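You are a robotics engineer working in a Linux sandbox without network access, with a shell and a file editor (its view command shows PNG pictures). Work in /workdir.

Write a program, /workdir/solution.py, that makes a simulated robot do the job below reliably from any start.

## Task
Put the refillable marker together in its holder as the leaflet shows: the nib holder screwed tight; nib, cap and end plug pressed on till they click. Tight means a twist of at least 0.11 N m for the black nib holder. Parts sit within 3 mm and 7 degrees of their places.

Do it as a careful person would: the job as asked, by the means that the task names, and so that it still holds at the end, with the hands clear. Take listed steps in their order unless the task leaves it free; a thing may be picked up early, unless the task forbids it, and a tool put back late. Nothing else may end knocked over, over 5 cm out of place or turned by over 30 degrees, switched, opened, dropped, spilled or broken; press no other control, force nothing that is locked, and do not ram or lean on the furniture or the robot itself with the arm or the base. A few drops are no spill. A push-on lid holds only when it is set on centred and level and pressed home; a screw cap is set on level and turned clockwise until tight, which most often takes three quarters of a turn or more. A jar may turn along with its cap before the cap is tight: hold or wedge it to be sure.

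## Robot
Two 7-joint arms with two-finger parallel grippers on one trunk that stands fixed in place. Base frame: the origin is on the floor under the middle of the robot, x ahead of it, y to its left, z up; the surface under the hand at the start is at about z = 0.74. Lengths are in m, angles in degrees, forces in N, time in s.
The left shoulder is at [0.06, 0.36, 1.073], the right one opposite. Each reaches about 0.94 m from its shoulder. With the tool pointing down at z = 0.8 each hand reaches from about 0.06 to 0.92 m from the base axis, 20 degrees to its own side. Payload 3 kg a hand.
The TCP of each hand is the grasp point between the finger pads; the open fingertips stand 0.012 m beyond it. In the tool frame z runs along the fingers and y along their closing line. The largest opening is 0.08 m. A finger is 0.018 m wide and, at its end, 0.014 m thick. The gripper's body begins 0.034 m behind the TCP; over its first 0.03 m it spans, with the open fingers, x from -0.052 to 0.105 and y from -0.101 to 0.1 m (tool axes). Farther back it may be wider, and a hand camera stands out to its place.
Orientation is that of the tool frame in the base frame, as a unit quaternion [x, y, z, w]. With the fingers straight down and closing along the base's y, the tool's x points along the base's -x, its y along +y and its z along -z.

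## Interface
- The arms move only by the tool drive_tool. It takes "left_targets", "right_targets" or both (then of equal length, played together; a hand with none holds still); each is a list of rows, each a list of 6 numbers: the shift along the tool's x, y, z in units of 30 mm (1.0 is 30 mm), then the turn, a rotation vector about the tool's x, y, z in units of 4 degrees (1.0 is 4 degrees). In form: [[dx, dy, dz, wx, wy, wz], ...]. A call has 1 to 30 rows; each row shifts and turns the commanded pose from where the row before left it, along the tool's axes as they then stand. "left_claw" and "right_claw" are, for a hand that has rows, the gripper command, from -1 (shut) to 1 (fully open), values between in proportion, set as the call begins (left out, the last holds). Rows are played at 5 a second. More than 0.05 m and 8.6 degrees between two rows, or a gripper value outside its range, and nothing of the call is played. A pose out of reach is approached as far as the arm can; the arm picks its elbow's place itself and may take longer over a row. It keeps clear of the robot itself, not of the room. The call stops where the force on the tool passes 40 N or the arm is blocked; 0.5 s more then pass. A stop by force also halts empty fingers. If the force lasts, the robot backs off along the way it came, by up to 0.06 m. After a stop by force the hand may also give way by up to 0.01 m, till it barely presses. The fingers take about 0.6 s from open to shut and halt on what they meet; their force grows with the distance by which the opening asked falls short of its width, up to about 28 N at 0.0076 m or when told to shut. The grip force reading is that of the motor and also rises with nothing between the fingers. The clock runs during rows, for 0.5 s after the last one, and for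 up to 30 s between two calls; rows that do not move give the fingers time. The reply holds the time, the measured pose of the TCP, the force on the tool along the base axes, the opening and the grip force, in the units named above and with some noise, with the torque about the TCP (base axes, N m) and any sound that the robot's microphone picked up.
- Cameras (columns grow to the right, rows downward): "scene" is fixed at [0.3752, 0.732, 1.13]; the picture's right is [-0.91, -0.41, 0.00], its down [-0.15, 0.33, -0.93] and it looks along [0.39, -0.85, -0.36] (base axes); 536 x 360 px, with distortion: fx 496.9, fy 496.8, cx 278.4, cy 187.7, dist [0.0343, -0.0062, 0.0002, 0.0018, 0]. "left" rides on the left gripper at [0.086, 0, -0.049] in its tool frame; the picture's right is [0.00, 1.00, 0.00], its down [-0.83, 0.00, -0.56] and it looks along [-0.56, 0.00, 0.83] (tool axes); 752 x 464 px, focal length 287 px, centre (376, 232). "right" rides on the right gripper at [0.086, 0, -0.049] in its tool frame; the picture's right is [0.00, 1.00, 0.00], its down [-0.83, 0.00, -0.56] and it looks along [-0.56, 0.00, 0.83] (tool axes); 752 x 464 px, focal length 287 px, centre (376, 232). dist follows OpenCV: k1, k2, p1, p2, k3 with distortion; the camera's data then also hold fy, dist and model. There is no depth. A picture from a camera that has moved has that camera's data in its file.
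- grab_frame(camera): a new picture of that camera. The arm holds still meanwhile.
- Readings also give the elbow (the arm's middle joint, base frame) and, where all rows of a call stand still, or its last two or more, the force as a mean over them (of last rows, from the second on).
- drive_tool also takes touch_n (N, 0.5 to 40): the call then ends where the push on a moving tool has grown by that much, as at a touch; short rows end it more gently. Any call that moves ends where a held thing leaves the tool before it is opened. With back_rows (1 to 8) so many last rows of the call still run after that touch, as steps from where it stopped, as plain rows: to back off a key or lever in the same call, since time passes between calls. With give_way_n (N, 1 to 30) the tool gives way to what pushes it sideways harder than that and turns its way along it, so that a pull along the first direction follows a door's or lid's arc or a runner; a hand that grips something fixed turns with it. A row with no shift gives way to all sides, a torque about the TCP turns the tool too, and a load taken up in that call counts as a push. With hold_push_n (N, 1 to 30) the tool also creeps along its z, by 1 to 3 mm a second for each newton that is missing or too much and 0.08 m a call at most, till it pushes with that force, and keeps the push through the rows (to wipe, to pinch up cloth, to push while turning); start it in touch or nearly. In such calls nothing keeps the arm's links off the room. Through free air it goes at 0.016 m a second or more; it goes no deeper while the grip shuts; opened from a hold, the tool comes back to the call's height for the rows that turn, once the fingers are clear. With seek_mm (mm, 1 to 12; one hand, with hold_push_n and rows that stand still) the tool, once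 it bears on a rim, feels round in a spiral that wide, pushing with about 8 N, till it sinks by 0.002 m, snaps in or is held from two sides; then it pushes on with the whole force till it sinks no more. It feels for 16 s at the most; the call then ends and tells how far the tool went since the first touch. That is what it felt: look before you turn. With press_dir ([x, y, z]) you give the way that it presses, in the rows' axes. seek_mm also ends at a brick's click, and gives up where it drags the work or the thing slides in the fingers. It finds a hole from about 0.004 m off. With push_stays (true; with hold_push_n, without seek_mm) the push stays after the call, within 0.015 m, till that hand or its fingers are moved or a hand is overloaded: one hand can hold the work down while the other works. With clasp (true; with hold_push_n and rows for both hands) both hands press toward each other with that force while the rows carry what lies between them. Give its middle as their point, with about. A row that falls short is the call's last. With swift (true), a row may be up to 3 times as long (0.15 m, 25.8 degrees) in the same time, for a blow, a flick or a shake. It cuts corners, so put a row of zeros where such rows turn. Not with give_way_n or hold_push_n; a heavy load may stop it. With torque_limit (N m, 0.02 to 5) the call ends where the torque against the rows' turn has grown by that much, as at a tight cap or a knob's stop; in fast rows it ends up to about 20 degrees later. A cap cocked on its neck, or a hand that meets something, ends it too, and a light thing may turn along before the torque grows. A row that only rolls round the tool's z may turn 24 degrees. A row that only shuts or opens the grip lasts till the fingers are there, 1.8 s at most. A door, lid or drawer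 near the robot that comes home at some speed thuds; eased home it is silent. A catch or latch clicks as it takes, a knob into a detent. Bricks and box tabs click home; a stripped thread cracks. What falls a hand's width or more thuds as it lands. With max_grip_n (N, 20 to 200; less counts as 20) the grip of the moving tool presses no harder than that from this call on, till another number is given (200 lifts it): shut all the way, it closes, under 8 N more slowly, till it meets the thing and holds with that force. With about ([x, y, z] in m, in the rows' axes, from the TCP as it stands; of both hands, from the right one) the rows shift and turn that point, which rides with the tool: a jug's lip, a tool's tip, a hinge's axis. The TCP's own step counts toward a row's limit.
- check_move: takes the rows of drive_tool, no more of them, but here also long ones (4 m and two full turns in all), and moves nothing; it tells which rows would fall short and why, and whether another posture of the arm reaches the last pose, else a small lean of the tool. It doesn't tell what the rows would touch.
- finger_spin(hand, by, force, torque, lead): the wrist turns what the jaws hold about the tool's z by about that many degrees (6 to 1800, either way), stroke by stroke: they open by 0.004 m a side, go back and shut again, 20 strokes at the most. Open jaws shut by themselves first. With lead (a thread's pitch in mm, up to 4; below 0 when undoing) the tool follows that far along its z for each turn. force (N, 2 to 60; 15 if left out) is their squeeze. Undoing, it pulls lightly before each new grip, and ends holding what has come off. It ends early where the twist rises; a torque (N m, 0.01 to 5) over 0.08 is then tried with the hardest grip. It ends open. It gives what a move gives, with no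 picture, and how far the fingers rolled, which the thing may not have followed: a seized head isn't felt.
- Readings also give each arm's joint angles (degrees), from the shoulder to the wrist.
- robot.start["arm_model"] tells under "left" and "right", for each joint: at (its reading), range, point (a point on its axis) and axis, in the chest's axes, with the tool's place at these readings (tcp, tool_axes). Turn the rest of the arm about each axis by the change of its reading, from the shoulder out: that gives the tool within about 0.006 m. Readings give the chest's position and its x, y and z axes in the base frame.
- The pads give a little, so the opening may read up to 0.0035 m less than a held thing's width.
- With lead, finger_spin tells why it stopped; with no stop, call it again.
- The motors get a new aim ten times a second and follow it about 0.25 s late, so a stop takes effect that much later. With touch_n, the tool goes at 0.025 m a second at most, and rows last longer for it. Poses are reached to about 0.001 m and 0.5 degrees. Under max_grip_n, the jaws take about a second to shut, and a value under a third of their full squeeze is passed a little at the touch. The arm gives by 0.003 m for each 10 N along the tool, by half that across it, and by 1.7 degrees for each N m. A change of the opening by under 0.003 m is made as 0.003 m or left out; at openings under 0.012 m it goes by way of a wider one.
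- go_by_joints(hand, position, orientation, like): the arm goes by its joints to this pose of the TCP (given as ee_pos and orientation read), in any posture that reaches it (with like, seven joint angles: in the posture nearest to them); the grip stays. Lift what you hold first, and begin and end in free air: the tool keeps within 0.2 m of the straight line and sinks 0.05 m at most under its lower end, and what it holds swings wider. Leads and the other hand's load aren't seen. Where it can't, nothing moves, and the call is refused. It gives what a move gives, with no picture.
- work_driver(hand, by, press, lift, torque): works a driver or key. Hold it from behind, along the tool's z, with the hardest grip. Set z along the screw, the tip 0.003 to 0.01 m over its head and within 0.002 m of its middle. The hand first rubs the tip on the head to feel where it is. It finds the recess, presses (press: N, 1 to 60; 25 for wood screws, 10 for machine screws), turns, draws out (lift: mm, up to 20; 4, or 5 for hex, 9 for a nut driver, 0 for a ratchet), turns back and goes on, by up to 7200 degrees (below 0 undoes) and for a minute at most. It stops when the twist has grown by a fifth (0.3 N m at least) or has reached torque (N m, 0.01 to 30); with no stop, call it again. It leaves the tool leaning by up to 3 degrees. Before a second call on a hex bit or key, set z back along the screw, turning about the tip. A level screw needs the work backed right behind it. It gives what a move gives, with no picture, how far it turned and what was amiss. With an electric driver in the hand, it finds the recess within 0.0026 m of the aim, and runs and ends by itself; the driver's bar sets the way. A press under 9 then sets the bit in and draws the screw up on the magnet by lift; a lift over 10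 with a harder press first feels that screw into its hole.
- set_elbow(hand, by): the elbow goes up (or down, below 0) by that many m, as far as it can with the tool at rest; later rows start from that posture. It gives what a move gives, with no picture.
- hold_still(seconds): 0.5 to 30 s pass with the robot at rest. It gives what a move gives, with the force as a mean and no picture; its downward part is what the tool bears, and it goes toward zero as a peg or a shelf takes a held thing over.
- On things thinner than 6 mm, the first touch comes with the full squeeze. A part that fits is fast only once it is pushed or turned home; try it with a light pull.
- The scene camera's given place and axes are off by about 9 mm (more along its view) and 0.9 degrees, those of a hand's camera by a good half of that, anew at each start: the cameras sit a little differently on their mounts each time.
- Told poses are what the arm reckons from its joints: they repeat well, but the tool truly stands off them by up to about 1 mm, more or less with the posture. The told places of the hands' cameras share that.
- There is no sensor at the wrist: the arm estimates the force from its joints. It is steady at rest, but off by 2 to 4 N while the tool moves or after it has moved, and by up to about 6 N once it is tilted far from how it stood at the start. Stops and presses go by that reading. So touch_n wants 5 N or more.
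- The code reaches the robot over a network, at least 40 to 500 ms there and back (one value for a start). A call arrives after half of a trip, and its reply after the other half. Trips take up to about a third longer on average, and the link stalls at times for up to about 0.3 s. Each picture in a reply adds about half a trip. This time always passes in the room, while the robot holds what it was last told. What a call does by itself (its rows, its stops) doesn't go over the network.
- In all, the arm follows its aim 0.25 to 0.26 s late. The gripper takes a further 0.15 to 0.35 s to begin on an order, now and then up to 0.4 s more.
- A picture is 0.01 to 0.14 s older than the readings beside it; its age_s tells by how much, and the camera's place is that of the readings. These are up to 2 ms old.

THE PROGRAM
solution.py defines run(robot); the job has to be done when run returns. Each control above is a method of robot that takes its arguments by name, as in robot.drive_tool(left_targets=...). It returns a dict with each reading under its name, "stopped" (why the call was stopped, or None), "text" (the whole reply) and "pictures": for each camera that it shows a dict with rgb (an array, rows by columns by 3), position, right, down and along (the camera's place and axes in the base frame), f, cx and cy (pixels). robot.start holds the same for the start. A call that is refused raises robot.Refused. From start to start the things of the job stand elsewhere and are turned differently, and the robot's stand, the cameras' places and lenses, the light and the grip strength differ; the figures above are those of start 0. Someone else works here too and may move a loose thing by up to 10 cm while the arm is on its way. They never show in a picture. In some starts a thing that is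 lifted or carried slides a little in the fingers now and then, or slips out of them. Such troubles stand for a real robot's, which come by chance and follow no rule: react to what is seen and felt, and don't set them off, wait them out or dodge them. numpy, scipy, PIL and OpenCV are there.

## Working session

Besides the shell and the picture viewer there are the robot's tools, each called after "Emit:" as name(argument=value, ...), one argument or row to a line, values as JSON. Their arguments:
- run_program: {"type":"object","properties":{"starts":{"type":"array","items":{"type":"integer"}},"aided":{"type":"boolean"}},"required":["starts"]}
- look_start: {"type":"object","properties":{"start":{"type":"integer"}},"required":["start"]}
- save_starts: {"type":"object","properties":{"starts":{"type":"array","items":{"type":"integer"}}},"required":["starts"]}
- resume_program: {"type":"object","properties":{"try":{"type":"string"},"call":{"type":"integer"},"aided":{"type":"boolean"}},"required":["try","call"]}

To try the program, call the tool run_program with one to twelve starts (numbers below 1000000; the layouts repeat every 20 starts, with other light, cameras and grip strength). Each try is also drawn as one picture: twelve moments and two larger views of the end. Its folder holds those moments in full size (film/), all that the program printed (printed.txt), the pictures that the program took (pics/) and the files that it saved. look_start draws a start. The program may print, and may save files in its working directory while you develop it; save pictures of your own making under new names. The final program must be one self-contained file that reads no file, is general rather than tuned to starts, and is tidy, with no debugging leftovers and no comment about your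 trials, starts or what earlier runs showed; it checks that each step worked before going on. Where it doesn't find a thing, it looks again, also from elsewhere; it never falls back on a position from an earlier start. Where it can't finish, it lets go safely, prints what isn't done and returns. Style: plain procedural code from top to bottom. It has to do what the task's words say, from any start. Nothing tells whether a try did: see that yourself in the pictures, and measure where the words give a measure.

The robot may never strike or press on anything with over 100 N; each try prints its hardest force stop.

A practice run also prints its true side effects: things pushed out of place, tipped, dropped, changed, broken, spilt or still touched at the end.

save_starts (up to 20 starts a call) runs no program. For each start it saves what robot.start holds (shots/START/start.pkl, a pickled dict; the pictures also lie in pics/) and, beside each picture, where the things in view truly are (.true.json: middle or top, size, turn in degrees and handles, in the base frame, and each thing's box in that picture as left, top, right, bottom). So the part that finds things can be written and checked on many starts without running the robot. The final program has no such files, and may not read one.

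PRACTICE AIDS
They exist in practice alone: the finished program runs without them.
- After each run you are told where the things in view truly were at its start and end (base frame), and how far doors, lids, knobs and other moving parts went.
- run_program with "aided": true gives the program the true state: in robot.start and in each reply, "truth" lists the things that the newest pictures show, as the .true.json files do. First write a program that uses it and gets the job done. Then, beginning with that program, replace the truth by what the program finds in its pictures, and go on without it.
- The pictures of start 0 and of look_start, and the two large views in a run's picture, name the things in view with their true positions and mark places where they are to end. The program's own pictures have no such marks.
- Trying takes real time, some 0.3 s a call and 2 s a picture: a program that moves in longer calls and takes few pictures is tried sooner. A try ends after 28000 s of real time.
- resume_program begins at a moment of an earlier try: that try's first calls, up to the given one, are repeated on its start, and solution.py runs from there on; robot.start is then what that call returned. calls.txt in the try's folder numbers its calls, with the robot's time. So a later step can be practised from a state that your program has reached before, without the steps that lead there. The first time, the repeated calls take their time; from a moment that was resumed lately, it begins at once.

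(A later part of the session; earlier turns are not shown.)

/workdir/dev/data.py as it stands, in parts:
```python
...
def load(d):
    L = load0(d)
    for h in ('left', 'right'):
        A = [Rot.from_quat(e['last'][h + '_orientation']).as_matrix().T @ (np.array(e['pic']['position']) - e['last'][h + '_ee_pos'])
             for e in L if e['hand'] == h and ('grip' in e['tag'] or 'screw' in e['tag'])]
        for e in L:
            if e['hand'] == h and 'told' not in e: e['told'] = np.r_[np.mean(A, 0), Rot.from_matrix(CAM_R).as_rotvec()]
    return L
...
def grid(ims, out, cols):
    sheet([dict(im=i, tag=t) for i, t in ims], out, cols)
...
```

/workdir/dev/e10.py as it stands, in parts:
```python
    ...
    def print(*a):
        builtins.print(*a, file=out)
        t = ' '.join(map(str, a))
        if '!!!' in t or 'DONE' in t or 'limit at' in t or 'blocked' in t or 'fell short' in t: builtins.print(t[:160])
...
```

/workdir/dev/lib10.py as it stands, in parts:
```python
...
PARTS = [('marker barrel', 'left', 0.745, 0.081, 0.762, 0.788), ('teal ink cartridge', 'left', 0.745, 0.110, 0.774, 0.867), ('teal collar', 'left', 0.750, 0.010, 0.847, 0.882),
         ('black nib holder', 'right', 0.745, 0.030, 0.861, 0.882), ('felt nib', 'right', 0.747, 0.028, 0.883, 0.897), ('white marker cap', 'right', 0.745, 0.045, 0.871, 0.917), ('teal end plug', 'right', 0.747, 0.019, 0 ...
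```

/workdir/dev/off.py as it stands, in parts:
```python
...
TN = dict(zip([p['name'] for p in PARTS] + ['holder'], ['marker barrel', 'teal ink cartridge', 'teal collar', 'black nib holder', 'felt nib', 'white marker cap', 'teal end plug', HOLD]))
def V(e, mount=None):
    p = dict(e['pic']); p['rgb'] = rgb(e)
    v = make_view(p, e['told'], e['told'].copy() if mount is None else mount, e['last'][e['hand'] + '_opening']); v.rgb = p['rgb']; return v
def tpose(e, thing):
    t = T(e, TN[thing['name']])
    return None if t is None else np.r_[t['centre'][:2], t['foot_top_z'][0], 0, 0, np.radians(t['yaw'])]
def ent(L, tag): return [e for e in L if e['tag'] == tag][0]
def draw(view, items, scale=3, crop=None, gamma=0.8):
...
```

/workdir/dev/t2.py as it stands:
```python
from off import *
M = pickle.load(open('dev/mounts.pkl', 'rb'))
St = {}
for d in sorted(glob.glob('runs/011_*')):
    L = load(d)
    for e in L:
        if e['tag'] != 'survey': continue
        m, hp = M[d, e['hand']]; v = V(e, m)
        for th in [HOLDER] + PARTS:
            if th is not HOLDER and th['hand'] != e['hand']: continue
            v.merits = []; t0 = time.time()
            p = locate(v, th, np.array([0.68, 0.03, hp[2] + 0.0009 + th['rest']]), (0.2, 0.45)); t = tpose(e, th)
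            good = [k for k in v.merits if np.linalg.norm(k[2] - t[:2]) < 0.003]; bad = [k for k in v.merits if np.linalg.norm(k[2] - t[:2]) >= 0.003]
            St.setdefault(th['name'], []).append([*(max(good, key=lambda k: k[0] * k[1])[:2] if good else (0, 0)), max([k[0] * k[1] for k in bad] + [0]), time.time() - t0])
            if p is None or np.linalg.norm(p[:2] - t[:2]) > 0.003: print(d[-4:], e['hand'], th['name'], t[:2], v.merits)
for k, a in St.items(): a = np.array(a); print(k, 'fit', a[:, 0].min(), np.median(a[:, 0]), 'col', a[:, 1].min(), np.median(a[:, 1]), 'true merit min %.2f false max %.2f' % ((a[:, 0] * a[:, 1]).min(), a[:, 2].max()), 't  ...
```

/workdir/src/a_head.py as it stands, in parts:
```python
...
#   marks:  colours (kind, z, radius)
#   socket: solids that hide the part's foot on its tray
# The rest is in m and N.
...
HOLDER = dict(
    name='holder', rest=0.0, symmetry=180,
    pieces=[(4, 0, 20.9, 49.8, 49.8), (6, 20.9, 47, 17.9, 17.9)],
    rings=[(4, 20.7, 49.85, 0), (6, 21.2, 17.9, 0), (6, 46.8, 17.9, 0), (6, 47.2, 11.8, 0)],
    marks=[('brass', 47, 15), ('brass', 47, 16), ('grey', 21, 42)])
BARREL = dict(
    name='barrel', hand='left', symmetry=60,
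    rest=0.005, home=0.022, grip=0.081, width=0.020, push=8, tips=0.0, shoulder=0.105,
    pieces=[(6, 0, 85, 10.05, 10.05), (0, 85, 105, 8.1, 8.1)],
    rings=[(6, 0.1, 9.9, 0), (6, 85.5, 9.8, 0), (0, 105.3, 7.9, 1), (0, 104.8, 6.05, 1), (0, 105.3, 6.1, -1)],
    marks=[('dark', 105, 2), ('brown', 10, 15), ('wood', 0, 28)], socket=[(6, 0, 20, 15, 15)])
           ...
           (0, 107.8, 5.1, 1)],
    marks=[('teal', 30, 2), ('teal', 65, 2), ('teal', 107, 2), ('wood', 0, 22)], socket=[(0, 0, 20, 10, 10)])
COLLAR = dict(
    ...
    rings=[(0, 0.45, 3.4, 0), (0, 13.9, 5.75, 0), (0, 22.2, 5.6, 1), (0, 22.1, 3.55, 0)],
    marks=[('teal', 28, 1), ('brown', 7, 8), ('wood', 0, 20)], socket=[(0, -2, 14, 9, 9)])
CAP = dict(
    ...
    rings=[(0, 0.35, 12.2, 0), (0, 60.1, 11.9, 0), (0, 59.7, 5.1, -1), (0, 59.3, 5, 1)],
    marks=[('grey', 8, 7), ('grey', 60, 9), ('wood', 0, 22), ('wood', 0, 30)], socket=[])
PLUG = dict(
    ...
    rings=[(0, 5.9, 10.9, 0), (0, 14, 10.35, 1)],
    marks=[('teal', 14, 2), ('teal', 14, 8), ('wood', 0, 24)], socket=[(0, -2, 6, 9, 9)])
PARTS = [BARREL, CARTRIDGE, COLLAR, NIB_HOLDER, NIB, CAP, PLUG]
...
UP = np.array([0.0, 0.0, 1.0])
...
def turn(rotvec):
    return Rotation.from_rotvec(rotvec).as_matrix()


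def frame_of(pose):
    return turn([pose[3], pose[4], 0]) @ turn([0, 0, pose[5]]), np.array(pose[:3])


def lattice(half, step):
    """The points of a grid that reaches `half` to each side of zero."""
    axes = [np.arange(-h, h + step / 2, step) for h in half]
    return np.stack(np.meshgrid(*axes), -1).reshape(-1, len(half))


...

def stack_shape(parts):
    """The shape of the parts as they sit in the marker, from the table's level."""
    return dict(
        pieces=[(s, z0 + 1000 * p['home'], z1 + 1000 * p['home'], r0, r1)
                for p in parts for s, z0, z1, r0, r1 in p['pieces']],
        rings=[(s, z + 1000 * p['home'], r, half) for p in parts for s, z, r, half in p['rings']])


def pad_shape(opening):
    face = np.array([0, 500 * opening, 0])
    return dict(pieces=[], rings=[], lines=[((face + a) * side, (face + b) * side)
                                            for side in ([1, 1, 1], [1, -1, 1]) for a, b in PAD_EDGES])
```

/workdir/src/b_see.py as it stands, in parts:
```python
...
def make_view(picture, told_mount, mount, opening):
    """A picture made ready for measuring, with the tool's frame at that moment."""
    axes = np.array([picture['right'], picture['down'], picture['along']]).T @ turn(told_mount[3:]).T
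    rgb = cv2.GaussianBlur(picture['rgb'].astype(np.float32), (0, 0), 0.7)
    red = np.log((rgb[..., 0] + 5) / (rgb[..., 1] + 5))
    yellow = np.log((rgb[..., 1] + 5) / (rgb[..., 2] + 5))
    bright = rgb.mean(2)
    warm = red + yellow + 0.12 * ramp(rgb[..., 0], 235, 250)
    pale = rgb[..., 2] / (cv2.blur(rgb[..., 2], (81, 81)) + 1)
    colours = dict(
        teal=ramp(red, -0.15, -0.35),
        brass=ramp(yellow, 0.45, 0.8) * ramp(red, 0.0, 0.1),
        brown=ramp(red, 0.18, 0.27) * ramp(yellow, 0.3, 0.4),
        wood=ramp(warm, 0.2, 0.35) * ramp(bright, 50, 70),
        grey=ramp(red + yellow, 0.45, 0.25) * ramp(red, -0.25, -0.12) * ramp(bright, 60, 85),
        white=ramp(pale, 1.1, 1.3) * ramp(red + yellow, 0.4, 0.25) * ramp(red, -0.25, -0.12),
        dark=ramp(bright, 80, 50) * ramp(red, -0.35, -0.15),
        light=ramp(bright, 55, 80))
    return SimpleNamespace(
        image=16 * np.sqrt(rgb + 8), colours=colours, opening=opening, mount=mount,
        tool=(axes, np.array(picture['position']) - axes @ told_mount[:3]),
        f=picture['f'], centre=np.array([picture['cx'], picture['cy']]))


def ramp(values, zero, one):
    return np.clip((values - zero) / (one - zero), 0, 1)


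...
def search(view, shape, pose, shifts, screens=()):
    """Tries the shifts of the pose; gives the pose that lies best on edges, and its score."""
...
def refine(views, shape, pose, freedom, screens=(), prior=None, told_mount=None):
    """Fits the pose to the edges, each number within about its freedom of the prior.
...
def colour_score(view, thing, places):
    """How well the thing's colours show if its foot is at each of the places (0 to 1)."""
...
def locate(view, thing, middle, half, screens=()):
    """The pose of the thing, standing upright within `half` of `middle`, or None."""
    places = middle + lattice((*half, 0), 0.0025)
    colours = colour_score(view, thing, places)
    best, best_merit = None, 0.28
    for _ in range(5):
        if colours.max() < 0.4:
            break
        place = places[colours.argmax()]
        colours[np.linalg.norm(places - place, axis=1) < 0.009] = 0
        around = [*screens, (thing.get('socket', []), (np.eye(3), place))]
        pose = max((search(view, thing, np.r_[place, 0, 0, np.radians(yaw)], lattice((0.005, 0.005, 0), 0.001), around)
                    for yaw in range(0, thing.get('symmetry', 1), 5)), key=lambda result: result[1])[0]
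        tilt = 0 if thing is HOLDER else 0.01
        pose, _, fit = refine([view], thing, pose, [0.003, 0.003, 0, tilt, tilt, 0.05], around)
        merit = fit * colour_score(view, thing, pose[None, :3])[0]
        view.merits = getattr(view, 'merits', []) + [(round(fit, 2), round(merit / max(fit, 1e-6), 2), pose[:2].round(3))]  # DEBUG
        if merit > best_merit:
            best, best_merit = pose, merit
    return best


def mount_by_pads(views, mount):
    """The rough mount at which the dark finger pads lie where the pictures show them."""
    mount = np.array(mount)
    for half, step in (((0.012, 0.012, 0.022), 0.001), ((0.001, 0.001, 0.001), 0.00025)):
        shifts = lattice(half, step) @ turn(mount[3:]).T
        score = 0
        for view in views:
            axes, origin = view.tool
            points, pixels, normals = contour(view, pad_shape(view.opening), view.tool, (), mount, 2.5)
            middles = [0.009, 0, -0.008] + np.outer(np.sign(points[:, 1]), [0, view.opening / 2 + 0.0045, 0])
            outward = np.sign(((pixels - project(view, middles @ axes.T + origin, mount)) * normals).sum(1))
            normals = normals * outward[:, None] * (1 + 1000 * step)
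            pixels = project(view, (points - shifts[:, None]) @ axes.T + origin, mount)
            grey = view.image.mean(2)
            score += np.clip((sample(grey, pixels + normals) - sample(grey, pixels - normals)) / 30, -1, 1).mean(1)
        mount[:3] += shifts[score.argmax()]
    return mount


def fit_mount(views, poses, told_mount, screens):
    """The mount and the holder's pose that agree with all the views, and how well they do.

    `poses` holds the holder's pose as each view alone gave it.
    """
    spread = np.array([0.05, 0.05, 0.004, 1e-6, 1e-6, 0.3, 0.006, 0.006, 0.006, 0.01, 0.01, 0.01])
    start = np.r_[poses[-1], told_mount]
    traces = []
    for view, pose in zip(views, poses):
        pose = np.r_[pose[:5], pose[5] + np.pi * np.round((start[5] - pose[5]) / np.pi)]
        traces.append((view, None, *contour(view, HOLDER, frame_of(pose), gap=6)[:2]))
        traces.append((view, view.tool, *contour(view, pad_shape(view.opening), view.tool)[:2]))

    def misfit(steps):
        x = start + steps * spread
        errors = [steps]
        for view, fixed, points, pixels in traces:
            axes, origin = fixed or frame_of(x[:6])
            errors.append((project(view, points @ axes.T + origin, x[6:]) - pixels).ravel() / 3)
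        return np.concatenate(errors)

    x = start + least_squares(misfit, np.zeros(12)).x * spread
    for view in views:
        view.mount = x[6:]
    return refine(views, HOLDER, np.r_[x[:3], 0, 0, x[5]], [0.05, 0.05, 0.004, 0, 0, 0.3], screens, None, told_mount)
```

```bash
cd /workdir; python3 - <<'E'
s=open('src/b_see.py').read()
s=s.replace("""        white=ramp(pale, 1.1, 1.3) * ramp(red + yellow, 0.4, 0.25) * ramp(red, -0.25, -0.12),
""","""        white=ramp(pale, 0.75, 1.3) * ramp(red + yellow, 0.45, 0.3) * ramp(red, -0.25, -0.12),
""")
s=s.replace("for _ in range(5):\n        if colours.max()","for _ in range(6):\n        if colours.max()")
open('src/b_see.py','w').write(s)
s=open('src/a_head.py').read()
s=s.replace("marks=[('teal', 28, 1), ('brown', 7, 8), ('wood', 0, 20)]","marks=[('teal', 26, 1), ('brown', 2, 8), ('wood', 0, 20)]")
s=s.replace("marks=[('grey', 8, 7), ('grey', 60, 9), ('wood', 0, 22), ('wood', 0, 30)]","marks=[('grey', 45, 6), ('white', 60, 8.5), ('wood', 0, 22), ('wood', 0, 30)]")
open('src/a_head.py','w').write(s)
E
python3 dev/t2.py 2>&1 | cut -c1-400
```

```text
t102 right nib [ 0.6  -0.08] [(0.57, np.float64(0.48), array([ 0.6 , -0.09]))]
holder fit 0.68 0.885 col 0.71 0.81 true merit min 0.48 false max 0.52 t 1.1
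barrel fit 0.47 0.715 col 0.63 0.89 true merit min 0.30 false max 0.62 t 0.2
cartridge fit 0.51 0.86 col 0.93 0.98 true merit min 0.47 false max 0.66 t 0.2
collar fit 0.52 0.835 col 0.85 0.965 true merit min 0.44 false max 0.23 t 0.3
nib holder fit 0.33 0.6799999999999999 col 0.85 0.92 true merit min 0.31 false max 0.76 t 0.3
nib fit 0.0 0.765 col 0.0 0.78 true merit min 0.00 false max 0.27 t 0.2
cap fit 0.0 0.815 col 0.0 0.92 true merit min 0.00 false max 0.68 t 0.3
end plug fit 0.0 0.86 col 0.0 1.0 true merit min 0.00 false max 0.92 t 0.2
```

```bash
cd /workdir; cat > dev/t4.py <<'E'
from off import *
# full calibration in src form, then errors of survey and close looks
out = {}
for d in sorted(glob.glob('runs/011_*')):
    L = load(d)
    for h in ('left', 'right'):
        E = [e for e in L if e['hand'] == h and (e['tag'] == 'survey' or e['tag'].startswith('cal'))]
        t0 = time.time()
        views = [V(e) for e in E]; told = E[0]['told']
        m = mount_by_pads(views[:1], told)
        for v in views: v.mount = m
        stack = [] if h == 'left' else stack_shape(PARTS[:3])['pieces']
        p = locate(views[0], HOLDER, np.array([0.68, 0.03, TABLE]), (0.2, 0.45))
        poses = [p]
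        for v in views[1:]:
            poses.append(locate(v, HOLDER, p[:3], (0.03, 0.03)))
        ok = [k for k in range(len(views)) if poses[k] is not None]
        scr = [(stack, frame_of(poses[ok[-1]]))]
        hp, m, q = fit_mount([views[k] for k in ok], [poses[k] for k in ok], told, scr)
        out[d, h] = m, hp
        t = tpose(E[0], HOLDER)
        views[0].mount = m
        s = ''
        for th in PARTS:
            if th['hand'] != h: continue
            p = locate(views[0], th, np.array([0.68, 0.03, hp[2] + th['rest']]), (0.2, 0.45))
            s += ' %s' % (None if p is None else ((p - tpose(E[0], th))[:2] * 1000).round(1))
        print(d[-3:], h[0], len(ok), 'q %.2f' % q, ((hp - t)[:3] * 1000).round(1), 't %.0f' % (time.time() - t0), s)
pickle.dump(out, open('dev/mounts2.pkl', 'wb'))
E
python3 dev/t4.py 2>&1 | cut -c1-300
```

```text
100 l 5 q 0.89 [-1.1 -0.1 -1.2] t 6  [-2.7 -0.3] [-1.2  0.5] [-1.5  0.3]
100 r 5 q 0.93 [ 0.2 -1.1 -0.8] t 7  [ 1.3 -1.3] [-0.1 -0.9] [ 0.3 -1. ] [-0.7 -1. ]
101 l 5 q 0.88 [-0.8  0.1 -0.1] t 7  [-0.2  0.4] [-0.  0.] [-0.7  0.6]
101 r 5 q 0.88 [0.2 0.7 0.1] t 5  [1.  0.4] [0.3 0.6] [0.  0.5] [-0.4  0.6]
102 l 5 q 0.90 [ 0.4 -0.8 -0.2] t 4  [ 1.5 -0.7] [ 1.4 -1.2] [ 0.7 -0.3]
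102 r 5 q 0.91 [-0.5 -0.4  0. ] t 4  [ 0.6 -0.1] None [-0.5 -0.4] [-0.9 -0.3]
103 l 5 q 0.87 [-0.4  0.5 -0.4] t 5  [-0.6  0.8] [ 0. -0.] [-0.7  0.6]
103 r 5 q 0.86 [-0.1  0.6  0.2] t 5  [ 1.  -0.2] [-0.5 -0.2] [-0.9  0.4] [-1.6  1.1]
104 l 5 q 0.89 [-0.4 -0.6  0.7] t 5  [-1.4 -1.8] [ 0.3 -1.2] [-0.1 -0.7]
104 r 5 q 0.84 [-0.   0.3 -0.2] t 5  [ 0.  -0.3] [-0.1 -0.2] [-0.7 -0.5] [-1.3 -0.3]
106 l 5 q 0.86 [0.8 0.8 0.6] t 4  [0.8 1.2] [0.3 1.3] [1.1 0.7]
106 r 5 q 0.90 [-0.6 -0.5 -0.6] t 4  [ 0.9 -0.5] [ 0.3 -0.6] [-0.3 -0.7] [-0.6 -0.7]
107 l 5 q 0.89 [ 0.3 -0.1 -0.3] t 4  [-0.1 -0.1] [-0.  -0.3] [ 0.3 -0.1]
107 r 5 q 0.89 [ 1.  -0.4  0.7] t 4  [-0.8 -0.6] [ 0.6 -0.8] [ 1.5 -0.4] [0.3 0.3]
108 l 5 q 0.90 [-0.3  0.7  0.4] t 4  [-0.9  0.8] [-1.5  0.7] [-0.4  0.6]
108 r 5 q 0.84 [0.2 0.3 0.1] t 4  [-2. -1.] [ 0.3 -0.1] [-0.2 -0. ] [-2.8  0.9]
109 l 5 q 0.78 [ 1.1  0.4 -0.1] t 4  [ 0.6 -0.6] [0.8 1. ] [1.4 0.8]
109 r 5 q 0.94 [ 1.3  0.3 -0.1] t 4  [ 2.6 -0.3] [ 1.6 -0.5] [2.4 0.2] [ 1.6 -0.1]
110 l 5 q 0.87 [ 0.2  1.4 -0.2] t 4  [-1.2  2. ] [-0.4  0.9] [-0.7  1.2]
110 r 5 q 0.90 [-0.4  0.3  0.8] t 4  [0.2 0.4] [-0.5 -0.6] [-1.1 -0.5] [-1.2 -0.1]
111 l 5 q 0.82 [ 0.9  0.4 -0.5] t 5  [0.4 0.7] [0.8 1. ] [1.2 1. ]
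111 r 5 q 0.81 [ 1.1 -0.5  0.1] t 5  [-2.5 -0.6] [-0.5 -0.1] [-0.3 -0.6] [-2.2  0.9]
t37 l 5 q 0.92 [ 0.1  1.5 -0.5] t 4  [-2.1  0.2] [-0.9  1.7] [-1.6  1.3]
t37 r 5 q 0.91 [-1.1  0.3 -0.2] t 4  [-0.9  0.3] [-2.4 -1. ] [-3.  -0.5] [-3.  -0.4]
```

```bash
cd /workdir; cat > dev/t5.py <<'E'
from off import *
M = pickle.load(open('dev/mounts2.pkl', 'rb'))
ims = []
for d in ['runs/011_start101', 'runs/011_start104']:
    L = load(d)
    for th in (BARREL, CARTRIDGE, NIB, PLUG):
        n = TN[th['name']]
        t = tpose(ent(L, n + ':above'), th); m, hp = M[d, th['hand']]
        for tag in (':above', ':lift'):
            v = V(ent(L, n + tag), m)
            p = np.r_[t[:2] + (hp - tpose([e for e in L if e['tag'] == 'survey' and e['hand'] == th['hand']][0], HOLDER))[:2], hp[2] + th['rest'], 0, 0, t[5]]
            sh = dict(pieces=th['socket'], rings=[(s, z, r0, 0) for s, z0, z1, r0, r1 in th['socket'] for z in (z0, z1)])
            ims.append((draw(v, [(sh, p)], 4, (380, 380)), th['name'] + tag))
grid(ims, 'm1.png', 4)
E
python3 dev/t5.py
```

```text
(no output)
```

View /workdir/m1.png

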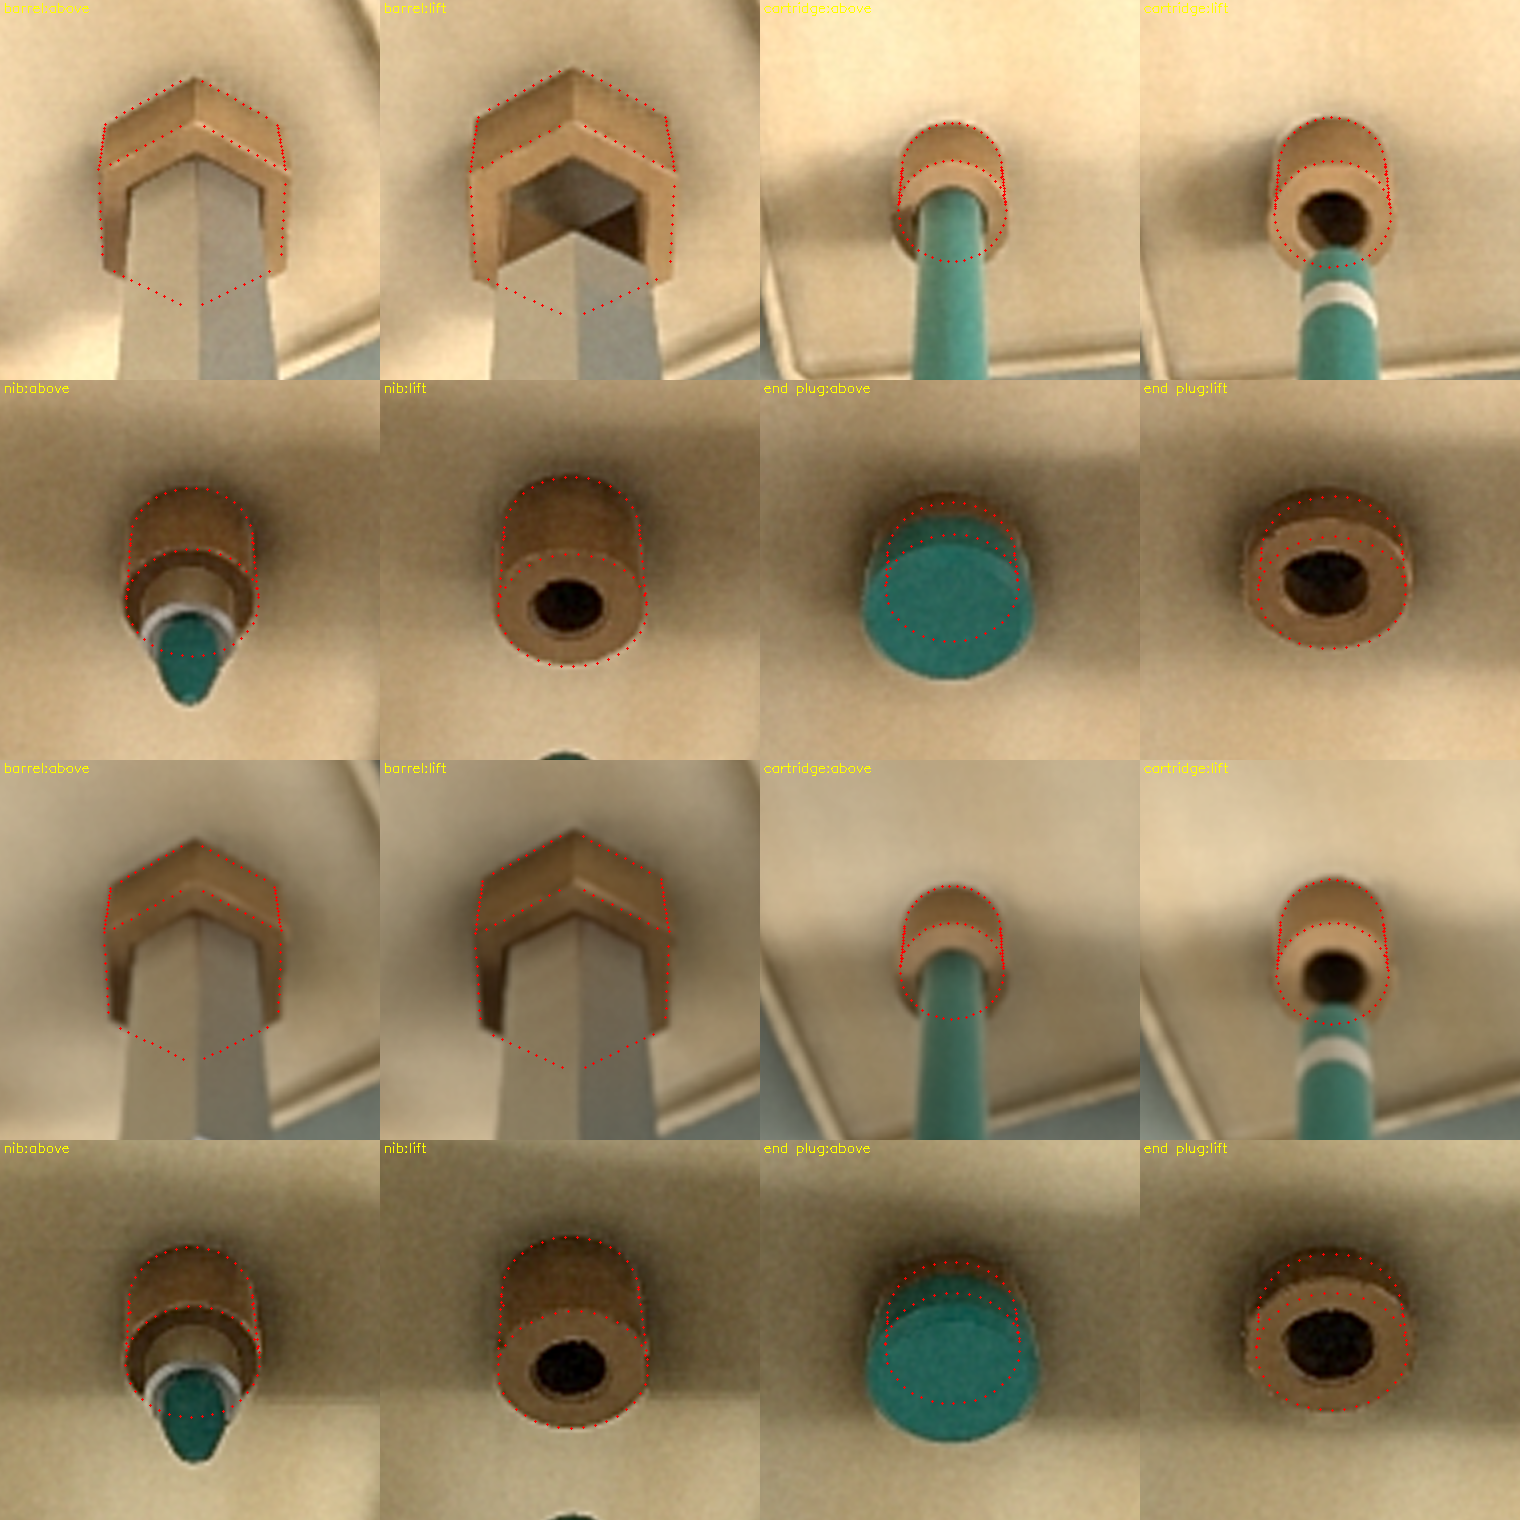

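```bash
cd /workdir; python3 - <<'E'
import glob,re
import numpy as np
R={}
for f in sorted(glob.glob('runs/011_*/full.txt')):
    cur=None
    for l in open(f):
        if l.startswith('=='): cur=l[3:].strip(); k=0
        m=re.match(r'\s+foot ([\d.]+)',l)
        if m: R.setdefault((cur,k),[]).append(float(m.group(1))); k+=1
        m=re.match(r"heard (.*) \[.*, (.*)\]",l)
        if m: R.setdefault((cur,'snapF'),[]).append(float(m.group(2)))
        m=re.match(r"grip.* op ([\d.]+) ([\d.]+)",l)
        if m: R.setdefault((cur,'op'),[]).append(float(m.group(1)))
for k,v in R.items(): print(k, np.round(np.array(v)*(1 if k[1]=='snapF' else 1000),1).tolist())
E
sed -n 1,200p runs/011_start108/full.txt | grep -v stroke | grep -v '^    rel' | cut -c1-170 | sed -n 38,75p
```

```text
('marker barrel', 'op') [19.8, 19.7, 19.8, 19.7, 19.9, 19.6, 19.6, 19.6, 19.6, 19.7, 19.6, 19.6]
('marker barrel', 0) [785.0, 762.0, 762.0, 785.0, 762.0, 762.0, 762.0, 762.0, 785.0, 762.0, 771.0, 762.0]
('marker barrel', 1) [762.0, 762.0, 762.0, 762.0, 762.0, 762.0, 762.0, 762.0, 762.0, 762.0, 762.0, 762.0]
('marker barrel', 2) [762.0, 762.0, 762.0, 762.0, 762.0, 762.0, 762.0, 762.0, 762.0, 762.0, 762.0, 762.0]
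('teal ink cartridge', 'op') [9.7, 10.2, 10.2, 10.3, 10.1, 9.7, 9.6, 10.0, 10.0, 9.8, 10.2, 9.8]
('teal ink cartridge', 0) [863.0, 862.0, 863.0, 862.0, 862.0, 862.0, 863.0, 863.0, 863.0, 863.0, 863.0, 863.0]
('teal ink cartridge', 1) [774.0, 774.0, 774.0, 774.0, 774.0, 774.0, 774.0, 774.0, 774.0, 774.0, 774.0, 774.0]
('teal ink cartridge', 2) [774.0, 774.0, 774.0, 774.0, 774.0, 774.0, 774.0, 774.0, 774.0, 774.0, 774.0, 774.0]
('teal collar', 'op') [22.3, 22.7, 22.7, 22.7, 22.4, 22.5, 22.6, 22.6, 22.2, 22.6, 22.6, 22.6]
('teal collar', 0) [867.0, 847.0, 847.0, 847.0, 847.0, 850.0, 849.0, 850.0, 847.0, 849.0, 849.0, 849.0]
('teal collar', 1) [859.0, 847.0, 847.0, 847.0, 847.0, 849.0, 847.0, 849.0, 847.0, 849.0, 849.0, 848.0]
('teal collar', 2) [847.0, 847.0, 847.0, 847.0, 847.0, 847.0, 847.0, 847.0, 847.0, 847.0, 847.0, 847.0]
('black nib holder', 'op') [17.6, 17.8, 17.6, 17.8, 17.9, 17.8, 17.8, 17.4, 17.8, 17.8, 17.5, 17.6]
('black nib holder', 0) [861.0, 861.0, 867.0, 861.0, 861.0, 866.0, 861.0, 861.0, 861.0, 861.0, 866.0, 867.0]
('black nib holder', 1) [855.0, 855.0, 855.0, 855.0, 855.0, 855.0, 855.0, 855.0, 855.0, 855.0, 855.0, 855.0]
('black nib holder', 2) [855.0, 855.0, 855.0, 855.0, 855.0, 855.0, 855.0, 855.0, 855.0, 855.0, 855.0, 855.0]
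('felt nib', 'op') [10.4, 10.5, 10.6, 10.5, 10.6, 10.0, 10.2, 10.0, 10.4, 10.2, 10.2, 10.2]
('felt nib', 0) [884.0, 884.0, 884.0, 884.0, 884.0, 884.0, 884.0, 884.0, 884.0, 884.0, 884.0, 884.0]
('felt nib', 'snapF') [17.4, 13.8, 14.2, 15.0, 13.7, 15.0, 13.0, 13.2, 14.7, 14.1, 16.3, 13.8]
('felt nib', 1) [882.0, 882.0, 882.0, 882.0, 882.0, 882.0, 882.0, 882.0, 882.0, 882.0, 882.0, 882.0]
('felt nib', 2) [883.0, 883.0, 883.0, 883.0, 883.0, 883.0, 883.0, 883.0, 883.0, 883.0, 883.0, 883.0]
('white marker cap', 'op') [23.8, 23.9, 24.0, 23.8, 23.8, 23.8, 23.8, 24.1, 24.1, 23.3, 23.6, 23.6]
('white marker cap', 0) [872.0, 872.0, 872.0, 872.0, 872.0, 872.0, 872.0, 872.0, 872.0, 872.0, 872.0, 890.0]
('white marker cap', 'snapF') [15.3, 10.3, 16.5, 13.8, 15.6, 14.6, 14.1, 18.5, 19.9, 19.4, 19.7, 19.9]
('white marker cap', 1) [871.0, 871.0, 871.0, 871.0, 871.0, 871.0, 871.0, 871.0, 871.0, 871.0, 871.0, 871.0]
('white marker cap', 2) [871.0, 871.0, 871.0, 871.0, 871.0, 871.0, 871.0, 871.0, 871.0, 871.0, 871.0, 871.0]
('teal end plug', 'op') [20.5, 20.9, 21.1, 20.8, 21.0, 20.8, 20.8, 20.4, 20.7, 21.1, 20.8, 20.8]
('teal end plug', 0) [927.0, 927.0, 927.0, 927.0, 927.0, 927.0, 927.0, 927.0, 927.0, 927.0, 927.0, 927.0]
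('teal end plug', 'snapF') [17.7, 17.9, 15.6, 13.3, 8.4, 17.1, 11.9, 21.0, 8.7, 12.1, 16.3, 14.6]
('teal end plug', 1) [926.0, 926.0, 926.0, 926.0, 926.0, 926.0, 926.0, 926.0, 926.0, 926.0, 926.0, 926.0]
('teal end plug', 2) [926.0, 926.0, 926.0, 926.0, 926.0, 926.0, 926.0, 926.0, 926.0, 926.0, 926.0, 926.0]
    foot 0.85 home 0.847
press5 goal 0.8569 l [794.8  28.9 859.1] [  0.2  -3.7 -24.3] F [-1.4, 2.1, 16.8] M [0.23, -0.04, 0.11] op 0.0226 41.4 t 120.7  
    foot 0.849 home 0.847 tilt 1
None l [793.7  29.3 859.5] [  0.   -3.3 -24.4] F [0.6, 0.5, 0.5] M [-0.05, 0.01, 0.0] op 0.0514 0.0 t 123.8  
    foot 0.847 home 0.847 tilt 0
== black nib holder
lean 12 yaw 28 -30
settle0 r [ 779.2 -131.8  776.8] [ -0.1 -11.8 -30.2] F [-0.2, -0.9, -0.6] M [0.28, -0.01, 0.19] op 0.0522 0.1 t 151.3  
grip r [ 779.  -131.9  777. ] [ -0.1 -11.8 -29.9] F [-0.1, -0.8, -0.1] M [0.3, -0.04, 0.22] op 0.0174 20.6 t 154.1  
lift r [ 779.  -131.9  817.3] [ -0.2 -11.8 -30. ] F [0.3, -1.5, -1.1] M [0.24, 0.04, 0.15] op 0.0174 20.5 t 156.0  
move r [ 778.4 -132.2  933.4] [ -0.2 -11.8 -29.9] F [0.4, -0.2, -0.1] M [0.23, 0.07, 0.08] op 0.0174 20.7 t 157.8  
move r [794.3  28.8 934.9] [ -0.1 -12.   27.7] F [-0.6, -1.6, -1.3] M [0.38, -0.1, 0.05] op 0.0174 20.3 t 160.3  
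settle1 r [793.9  29.2 922.3] [  0.4 -11.8  28. ] F [0.1, -1.1, 0.1] M [0.33, 0.0, -0.02] op 0.0174 20.4 t 162.5  
down r [794.3  29.  892.7] [  0.4 -11.8  28. ] F [0.3, -1.2, 1.2] M [0.19, -0.04, 0.09] op 0.0174 20.9 t 165.3 stopped in row 7 (right hand): TOUCH 
    foot 0.861 home 0.861
press1 goal 0.8929 r [793.8  28.9 892.7] [  0.3 -12.1  28. ] F [-0.1, -1.4, 6.0] M [0.15, -0.14, 0.05] op 0.0174 20.3 t 167.5  
    foot 0.855 home 0.861 tilt 0
None r [794.   29.2 886.9] [ -0.  -11.9  -2.1] F [-0.5, -0.8, -1.0] M [0.18, -0.08, 0.15] op 0.0522 0.0 t 416.2  
    foot 0.855 home 0.861 tilt 0
== felt nib
lean 11 yaw 28 6
settle2 r [ 699.5 -131.8  776.9] [ -0.  -11.    6.3] F [0.2, -0.5, -0.7] M [0.19, 0.08, 0.16] op 0.0522 0.2 t 425.6  
grip r [ 699.5 -131.8  777. ] [  0.1 -11.4   6.2] F [0.3, 0.5, -0.4] M [0.07, 0.09, 0.12] op 0.01 42.1 t 427.4  
lift r [ 700.  -131.9  816.6] [  0.1 -11.4   6.2] F [0.1, -2.4, -1.1] M [0.45, -0.07, 0.0] op 0.01 41.8 t 429.3  
move r [ 698.2 -132.1  947.4] [  0.1 -11.3   6.2] F [-0.9, -0.7, -0.7] M [0.22, -0.08, 0.1] op 0.01 42.2 t 431.4  
move r [795.   28.9 945.6] [ -0.1 -11.   28. ] F [-0.6, -1.3, -0.9] M [0.24, -0.07, 0.08] op 0.01 41.9 t 433.7  
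settle2 r [793.9  29.1 935.3] [  0.5 -11.2  27.9] F [-1.3, -1.3, 0.4] M [0.36, -0.17, 0.03] op 0.01 41.8 t 436.9  
down r [794.8  28.3 914.3] [  0.5 -11.2  27.9] F [-1.2, -0.8, 1.1] M [0.25, -0.09, 0.01] op 0.01 41.9 t 439.3 stopped in row 6 (right hand): TOUCH 
    foot 0.884 home 0.883
heard snap [1.4, -1.3, 13.2]
press5 goal 0.9126 r [794.5  29.  913. ] [  0.3 -11.8  27.9] F [1.4, -1.3, 13.2] M [0.25, 0.09, 0.16] op 0.01 42.4 t 445.1  {'heard': 'snap'}
    foot 0.882 home 0.883 tilt 1
None r [794.6  28.8 913.2] [ -0.1 -11.6  28. ] F [0.0, -0.5, -1.1] M [0.27, 0.04, 0.12] op 0.0518 0.0 t 448.6  
    foot 0.883 home 0.883 tilt 0
== white marker cap
lean 12 yaw 28 4
settle1 r [ 779.2 -208.4  792.1] [  0.1 -12.2   3.6] F [0.1, -0.2, -0.8] M [0.04, 0.04, 0.07] op 0.0518 0.1 t 457.6  
grip r [ 779.2 -208.3  792.9] [ -0.1 -11.9   3.6] F [0.0, -0.8, -1.9] M [0.14, 0.0, 0.11] op 0.0241 41.8 t 459.8  
```

```bash
cd /workdir; python3 - <<'E'
s=open('src/a_head.py').read()
s=s.replace("socket=[(0, 0, 20, 10, 10)]","socket=[(0, 0, 20, 10.4, 10.4)]").replace("socket=[(0, -2, 14, 9, 9)]","socket=[(0, -2, 14, 9.1, 9.1)]").replace("socket=[(0, -2, 6, 9, 9)]","socket=[(0, -2, 5, 10.2, 10.2)]")
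s=s.replace("#   socket: solids that hide the part's foot on its tray","#   socket: the solids in which the part stands on its tray")
a=s.index("def stack_shape"); b=s.index("def pad_shape")
s=s[:a]+'''def on_tray(part):
    """The part together with the socket in which it stands."""
    rings = [(sides, z, radius, 0) for sides, z0, z1, radius, _ in part['socket'] for z in (z0, z1)]
    return dict(part, pieces=part['pieces'] + part['socket'], rings=part['rings'] + rings)


def holder_with(parts):
    """The holder together with the parts that sit in it."""
    pieces = [(sides, z0 + 1000 * part['home'], z1 + 1000 * part['home'], r0, r1)
              for part in parts for sides, z0, z1, r0, r1 in part['pieces']]
    rings = [(sides, z + 1000 * part['home'], radius, half)
             for part in parts for sides, z, radius, half in part['rings']]
    return dict(HOLDER, pieces=HOLDER['pieces'] + pieces, rings=HOLDER['rings'] + rings)


'''+s[b:]
s=s.replace('''def lattice(''','''def pose_of(frame):
    axes, origin = frame
    tilt = np.cross(UP, axes[:, 2])
    tilt *= np.arccos(np.clip(axes[2, 2], -1, 1)) / max(np.linalg.norm(tilt), 1e-9)
    level = turn(-tilt) @ axes
    return np.r_[origin, tilt[:2], np.arctan2(level[1, 0], level[0, 0])]


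def compose(outer, inner):
    return outer[0] @ inner[0], outer[1] + outer[0] @ inner[1]


def relative(outer, frame):
    return outer[0].T @ frame[0], outer[0].T @ (frame[1] - outer[1])


def lattice(''')
open('src/a_head.py','w').write(s)
s=open('src/b_see.py').read()
a=s.index("        around = [*screens"); b=s.index("        merit = fit *")
s=s[:a]+'''        shifts = lattice((0.004, 0.004, 0), 0.001)
        pose = max((search(view, thing, np.r_[place, 0, 0, np.radians(yaw)], shifts, screens)
                    for yaw in range(0, thing.get('symmetry', 1), 5)), key=lambda result: result[1])[0]
        tilt = 0.01 * ('grip' in thing)
        pose, _, fit = refine([view], thing, pose, [0.003, 0.003, 0, tilt, tilt, 0.05], screens)
'''+s[b:]
s=s.replace("def fit_mount(views, poses, told_mount, screens):","def fit_mount(views, poses, told_mount):").replace("0, 0, 0.3], screens, None, told_mount)","0, 0, 0.3], told_mount=told_mount)")
s=s.replace('''def mount_by_pads''','''def locate_held(view, part, held):
    """The part's frame in the tool's frame, starting from where it was; None if it isn't there."""
    expected = pose_of(compose(view.tool, held))
    axis = frame_of(expected)[0][:, 2]
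    best, best_merit = None, 0.3
    for slide in np.arange(-0.004, part['grip'] / 2 + 0.008, 0.004):
        start = np.r_[expected[:3] - slide * axis, expected[3:]]
        start = search(view, part, start, np.outer(np.arange(-0.002, 0.0021, 0.0005), axis))[0]
        pose, _, fit = refine([view], part, start, [0.0005, 0.0005, 0.002, 0.005, 0.005, 0.02])
        view.fits = getattr(view, 'fits', []) + [(round(fit, 2), round(1000 * (expected[2] - pose[2]), 1))]  # DEBUG
        merit = fit - 0.04 * (abs(pose[2] - expected[2]) > 0.002)
        if merit > best_merit:
            best, best_merit = pose, merit
    return None if best is None else relative(view.tool, frame_of(best))


def mount_by_pads''')
open('src/b_see.py','w').write(s)
E
cat > dev/t6.py <<'E'
from off import *
M = pickle.load(open('dev/mounts2.pkl', 'rb'))
St = {}
for d in sorted(glob.glob('runs/011_*')):
    L = load(d)
    for k, th in enumerate(PARTS):
        n = TN[th['name']]; m, hp = M[d, th['hand']]
        sv = [e for e in L if e['tag'] == 'survey' and e['hand'] == th['hand']][0]
        off = hp[:3] - tpose(sv, HOLDER)[:3]
        S = St.setdefault(th['name'], {})
        t = tpose(ent(L, n + ':above'), th)
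        v = V(sv, m); v.merits = []
        p = locate(v, on_tray(th), np.array([0.66, 0.0, hp[2] + th['rest']]), (0.22, 0.45))
        if p is None or np.linalg.norm(p[:2] - t[:2]) > 0.005: print('survey miss', d, n, v.merits); continue
        S.setdefault('survey merit', []).append(max(a * b for a, b, _ in v.merits))
        v = V([e for e in L if e['tag'] == n + ':above'][-1], m); v.merits = []
        p = locate(v, on_tray(th), p[:3], (0.01, 0.01))
        if p is None: print('above miss', d, n, v.merits); continue
        S.setdefault('above merit', []).append(max(a * b for a, b, _ in v.merits))
        S.setdefault('above err', []).append((p - t)[:2] * 1000 - off[:2] * 1000)
        v = V(ent(L, n + ':pre'), m)
        p2, _, q = refine([v], on_tray(th), p, [0.002, 0.002, 0, 0.01, 0.01, 0.05])
        S.setdefault('pre q', []).append(q); S.setdefault('pre shift', []).append((p2 - p)[:2] * 1000)
        if th is BARREL: S.setdefault('yaw err', []).append([(np.degrees(x[5] - t[5]) + 30) % 60 - 30 for x in (p, p2)])
        S.setdefault('pre tool xy', []).append((p2[:2] - v.tool[1][:2]) * 1000)
for n, S in St.items():
    print(n)
    for k, a in S.items(): a = np.array(a); print('   ', k, 'min', a.min(0).round(2), 'med', np.median(a, 0).round(2), 'max', a.max(0).round(2))
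E
python3 dev/t6.py 2>&1 | cut -c1-300
```

```text
survey miss runs/011_start102 felt nib [(0.54, np.float64(0.3), array([ 0.59, -0.08]))]
barrel
    survey merit min 0.4 med 0.7 max 0.81
    above merit min 0.5 med 0.68 max 0.76
    above err min [-1.8  -0.58] med [-0.72  0.26] max [0.41 0.99]
    pre q min 0.62 med 0.69 max 0.75
    pre shift min [-0.41 -0.58] med [ 0.18 -0.04] max [0.69 0.12]
    yaw err min [-4.33 -2.46] med [-0.65 -0.56] max [3.1  2.32]
    pre tool xy min [-1.38 -0.86] med [-0.32  0.18] max [0.54 1.68]
cartridge
    survey merit min 0.6 med 0.85 max 0.93
    above merit min 0.5 med 0.76 max 0.81
    above err min [-1.73 -0.94] med [-0.41 -0.02] max [0.42 0.87]
    pre q min 0.64 med 0.75 max 0.82
    pre shift min [-0.4  -0.74] med [ 0.04 -0.11] max [0.5  0.14]
    pre tool xy min [-1.42 -0.94] med [-0.5   0.14] max [0.77 1.46]
collar
    survey merit min 0.44 med 0.83 max 0.96
    above merit min 0.66 med 0.89 max 0.97
    above err min [-1.53 -0.58] med [-0.41 -0.28] max [0.52 0.44]
    pre q min 0.66 med 0.8 max 0.89
    pre shift min [-0.26 -0.43] med [0.54 0.01] max [1.45 0.47]
    pre tool xy min [-0.68 -1.34] med [0.55 0.06] max [1.77 1.16]
nib holder
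    survey merit min 0.45 med 0.63 max 0.78
    above merit min 0.59 med 0.74 max 0.84
    above err min [-2.17 -0.59] med [-0.18  0.15] max [0.13 0.63]
    pre q min 0.63 med 0.84 max 0.94
    pre shift min [-0.88 -0.29] med [0.11 0.08] max [1.08 0.39]
    pre tool xy min [-1.58 -0.54] med [-0.   0.3] max [0.64 1.35]
nib
    survey merit min 0.5 med 0.67 max 0.82
    above merit min 0.39 med 0.6 max 0.71
    above err min [-1.23 -0.77] med [-0.19  0.2 ] max [0.37 0.66]
    pre q min 0.56 med 0.64 max 0.75
    pre shift min [-0.59 -0.61] med [-0.02 -0.24] max [1.05 0.24]
    pre tool xy min [-0.74 -0.65] med [-0.26  0.19] max [0.77 0.81]
cap
    survey merit min 0.63 med 0.74 max 0.79
    above merit min 0.57 med 0.71 max 0.81
    above err min [-1.68 -0.86] med [-0.53 -0.25] max [-0.05  0.61]
    pre q min 0.58 med 0.69 max 0.9
    pre shift min [-0.51 -0.23] med [0.24 0.02] max [1.11 0.67]
    pre tool xy min [-1.74 -0.54] med [-0.53  0.01] max [1.32 0.58]
end plug
    survey merit min 0.64 med 0.82 max 0.92
    above merit min 0.59 med 0.77 max 0.85
    above err min [-1.56 -1.1 ] med [-1.12 -0.47] max [-0.51  0.24]
    pre q min 0.58 med 0.65 max 0.75
    pre shift min [-0.76 -0.18] med [-0.26  0.28] max [0.57 0.7 ]
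    pre tool xy min [-2.58 -0.86] med [-0.95  0.08] max [0.35 0.55]
```

```bash
cd /workdir; cat > dev/t7.py <<'E'
from off import *
M = pickle.load(open('dev/mounts2.pkl', 'rb'))
d='runs/011_start102'; L=load(d); m,hp=M[d,'right']
sv = [e for e in L if e['tag'] == 'survey' and e['hand'] == 'right'][0]
v=V(sv,m); t=tpose(sv,NIB); th=on_tray(NIB)
places = np.r_[t[:2], hp[2]+NIB['rest']] + lattice((0.01,0.01,0),0.001)
c=colour_score(v,th,places); pl=places[c.argmax()]; print(c.max(), (pl-t[:3])*1000, c[len(c)//2])
p,s=search(v,th,np.r_[pl,0,0,0],lattice((0.004,0.004,0),0.001)); print((p-t)[:3]*1000,s)
p2,_,q=refine([v],th,p,[0.003,0.003,0,.01,.01,.05]); print((p2-t)[:3]*1000,q)
p3,_,q=refine([v],th,np.r_[pl,0,0,0],[0.003,0.003,0,.01,.01,.05]); print((p3-t)[:3]*1000,q)
grid([(draw(v,[(th,x)],10,(300,300)),'') for x in (t,p,p2,p3)],'m1.png',4)
E
python3 dev/t7.py
```

```text
0.7342043046734446 [-1.   -0.    0.04] 0.7148447997834624
[-1.   -1.    0.04] 0.8611167
[-0.57 -0.23  0.04] 0.8167608380317688
[-0.59 -0.22  0.04] 0.8012221455574036
```

View /workdir/m1.png

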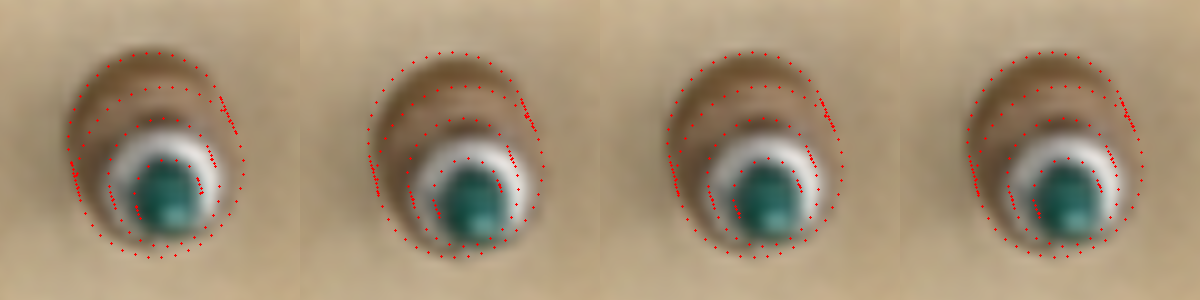

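```bash
cd /workdir; cat >> dev/t7.py <<'E'
places = np.array([0.66, 0.0, hp[2] + th['rest']]) + lattice((0.22,0.45,0),0.0025)
c=colour_score(v,th,places)
for k in np.argsort(-c)[:5]: print(c[k], (places[k]-t[:3])*1000)
pl=places[c.argmax()]
p,s=search(v,th,np.r_[pl,0,0,0],lattice((0.004,0.004,0),0.001)); print((p-t)[:3]*1000,s)
p2,_,q=refine([v],th,p,[0.003,0.003,0,.01,.01,.05]); print((p2-t)[:3]*1000,q)
E
python3 dev/t7.py
```

```text
0.7342043046734446 [-1.   -0.    0.04] 0.7148447997834624
[-1.   -1.    0.04] 0.8611167
[-0.57 -0.23  0.04] 0.8167608380317688
[-0.59 -0.22  0.04] 0.8012221455574036
0.6724112174743252 [-1.5  -0.5   0.04]
0.638222116742082 [ 1.   -0.5   0.04]
0.5111878450324976 [-1.5   2.    0.04]
0.46447475278777334 [-1.5  -3.    0.04]
0.4450499286136914 [ 1.   -3.    0.04]
[-2.5  -1.5   0.04] 0.86058426
[-3.72 -1.62  0.04] 0.5356778502464294
```

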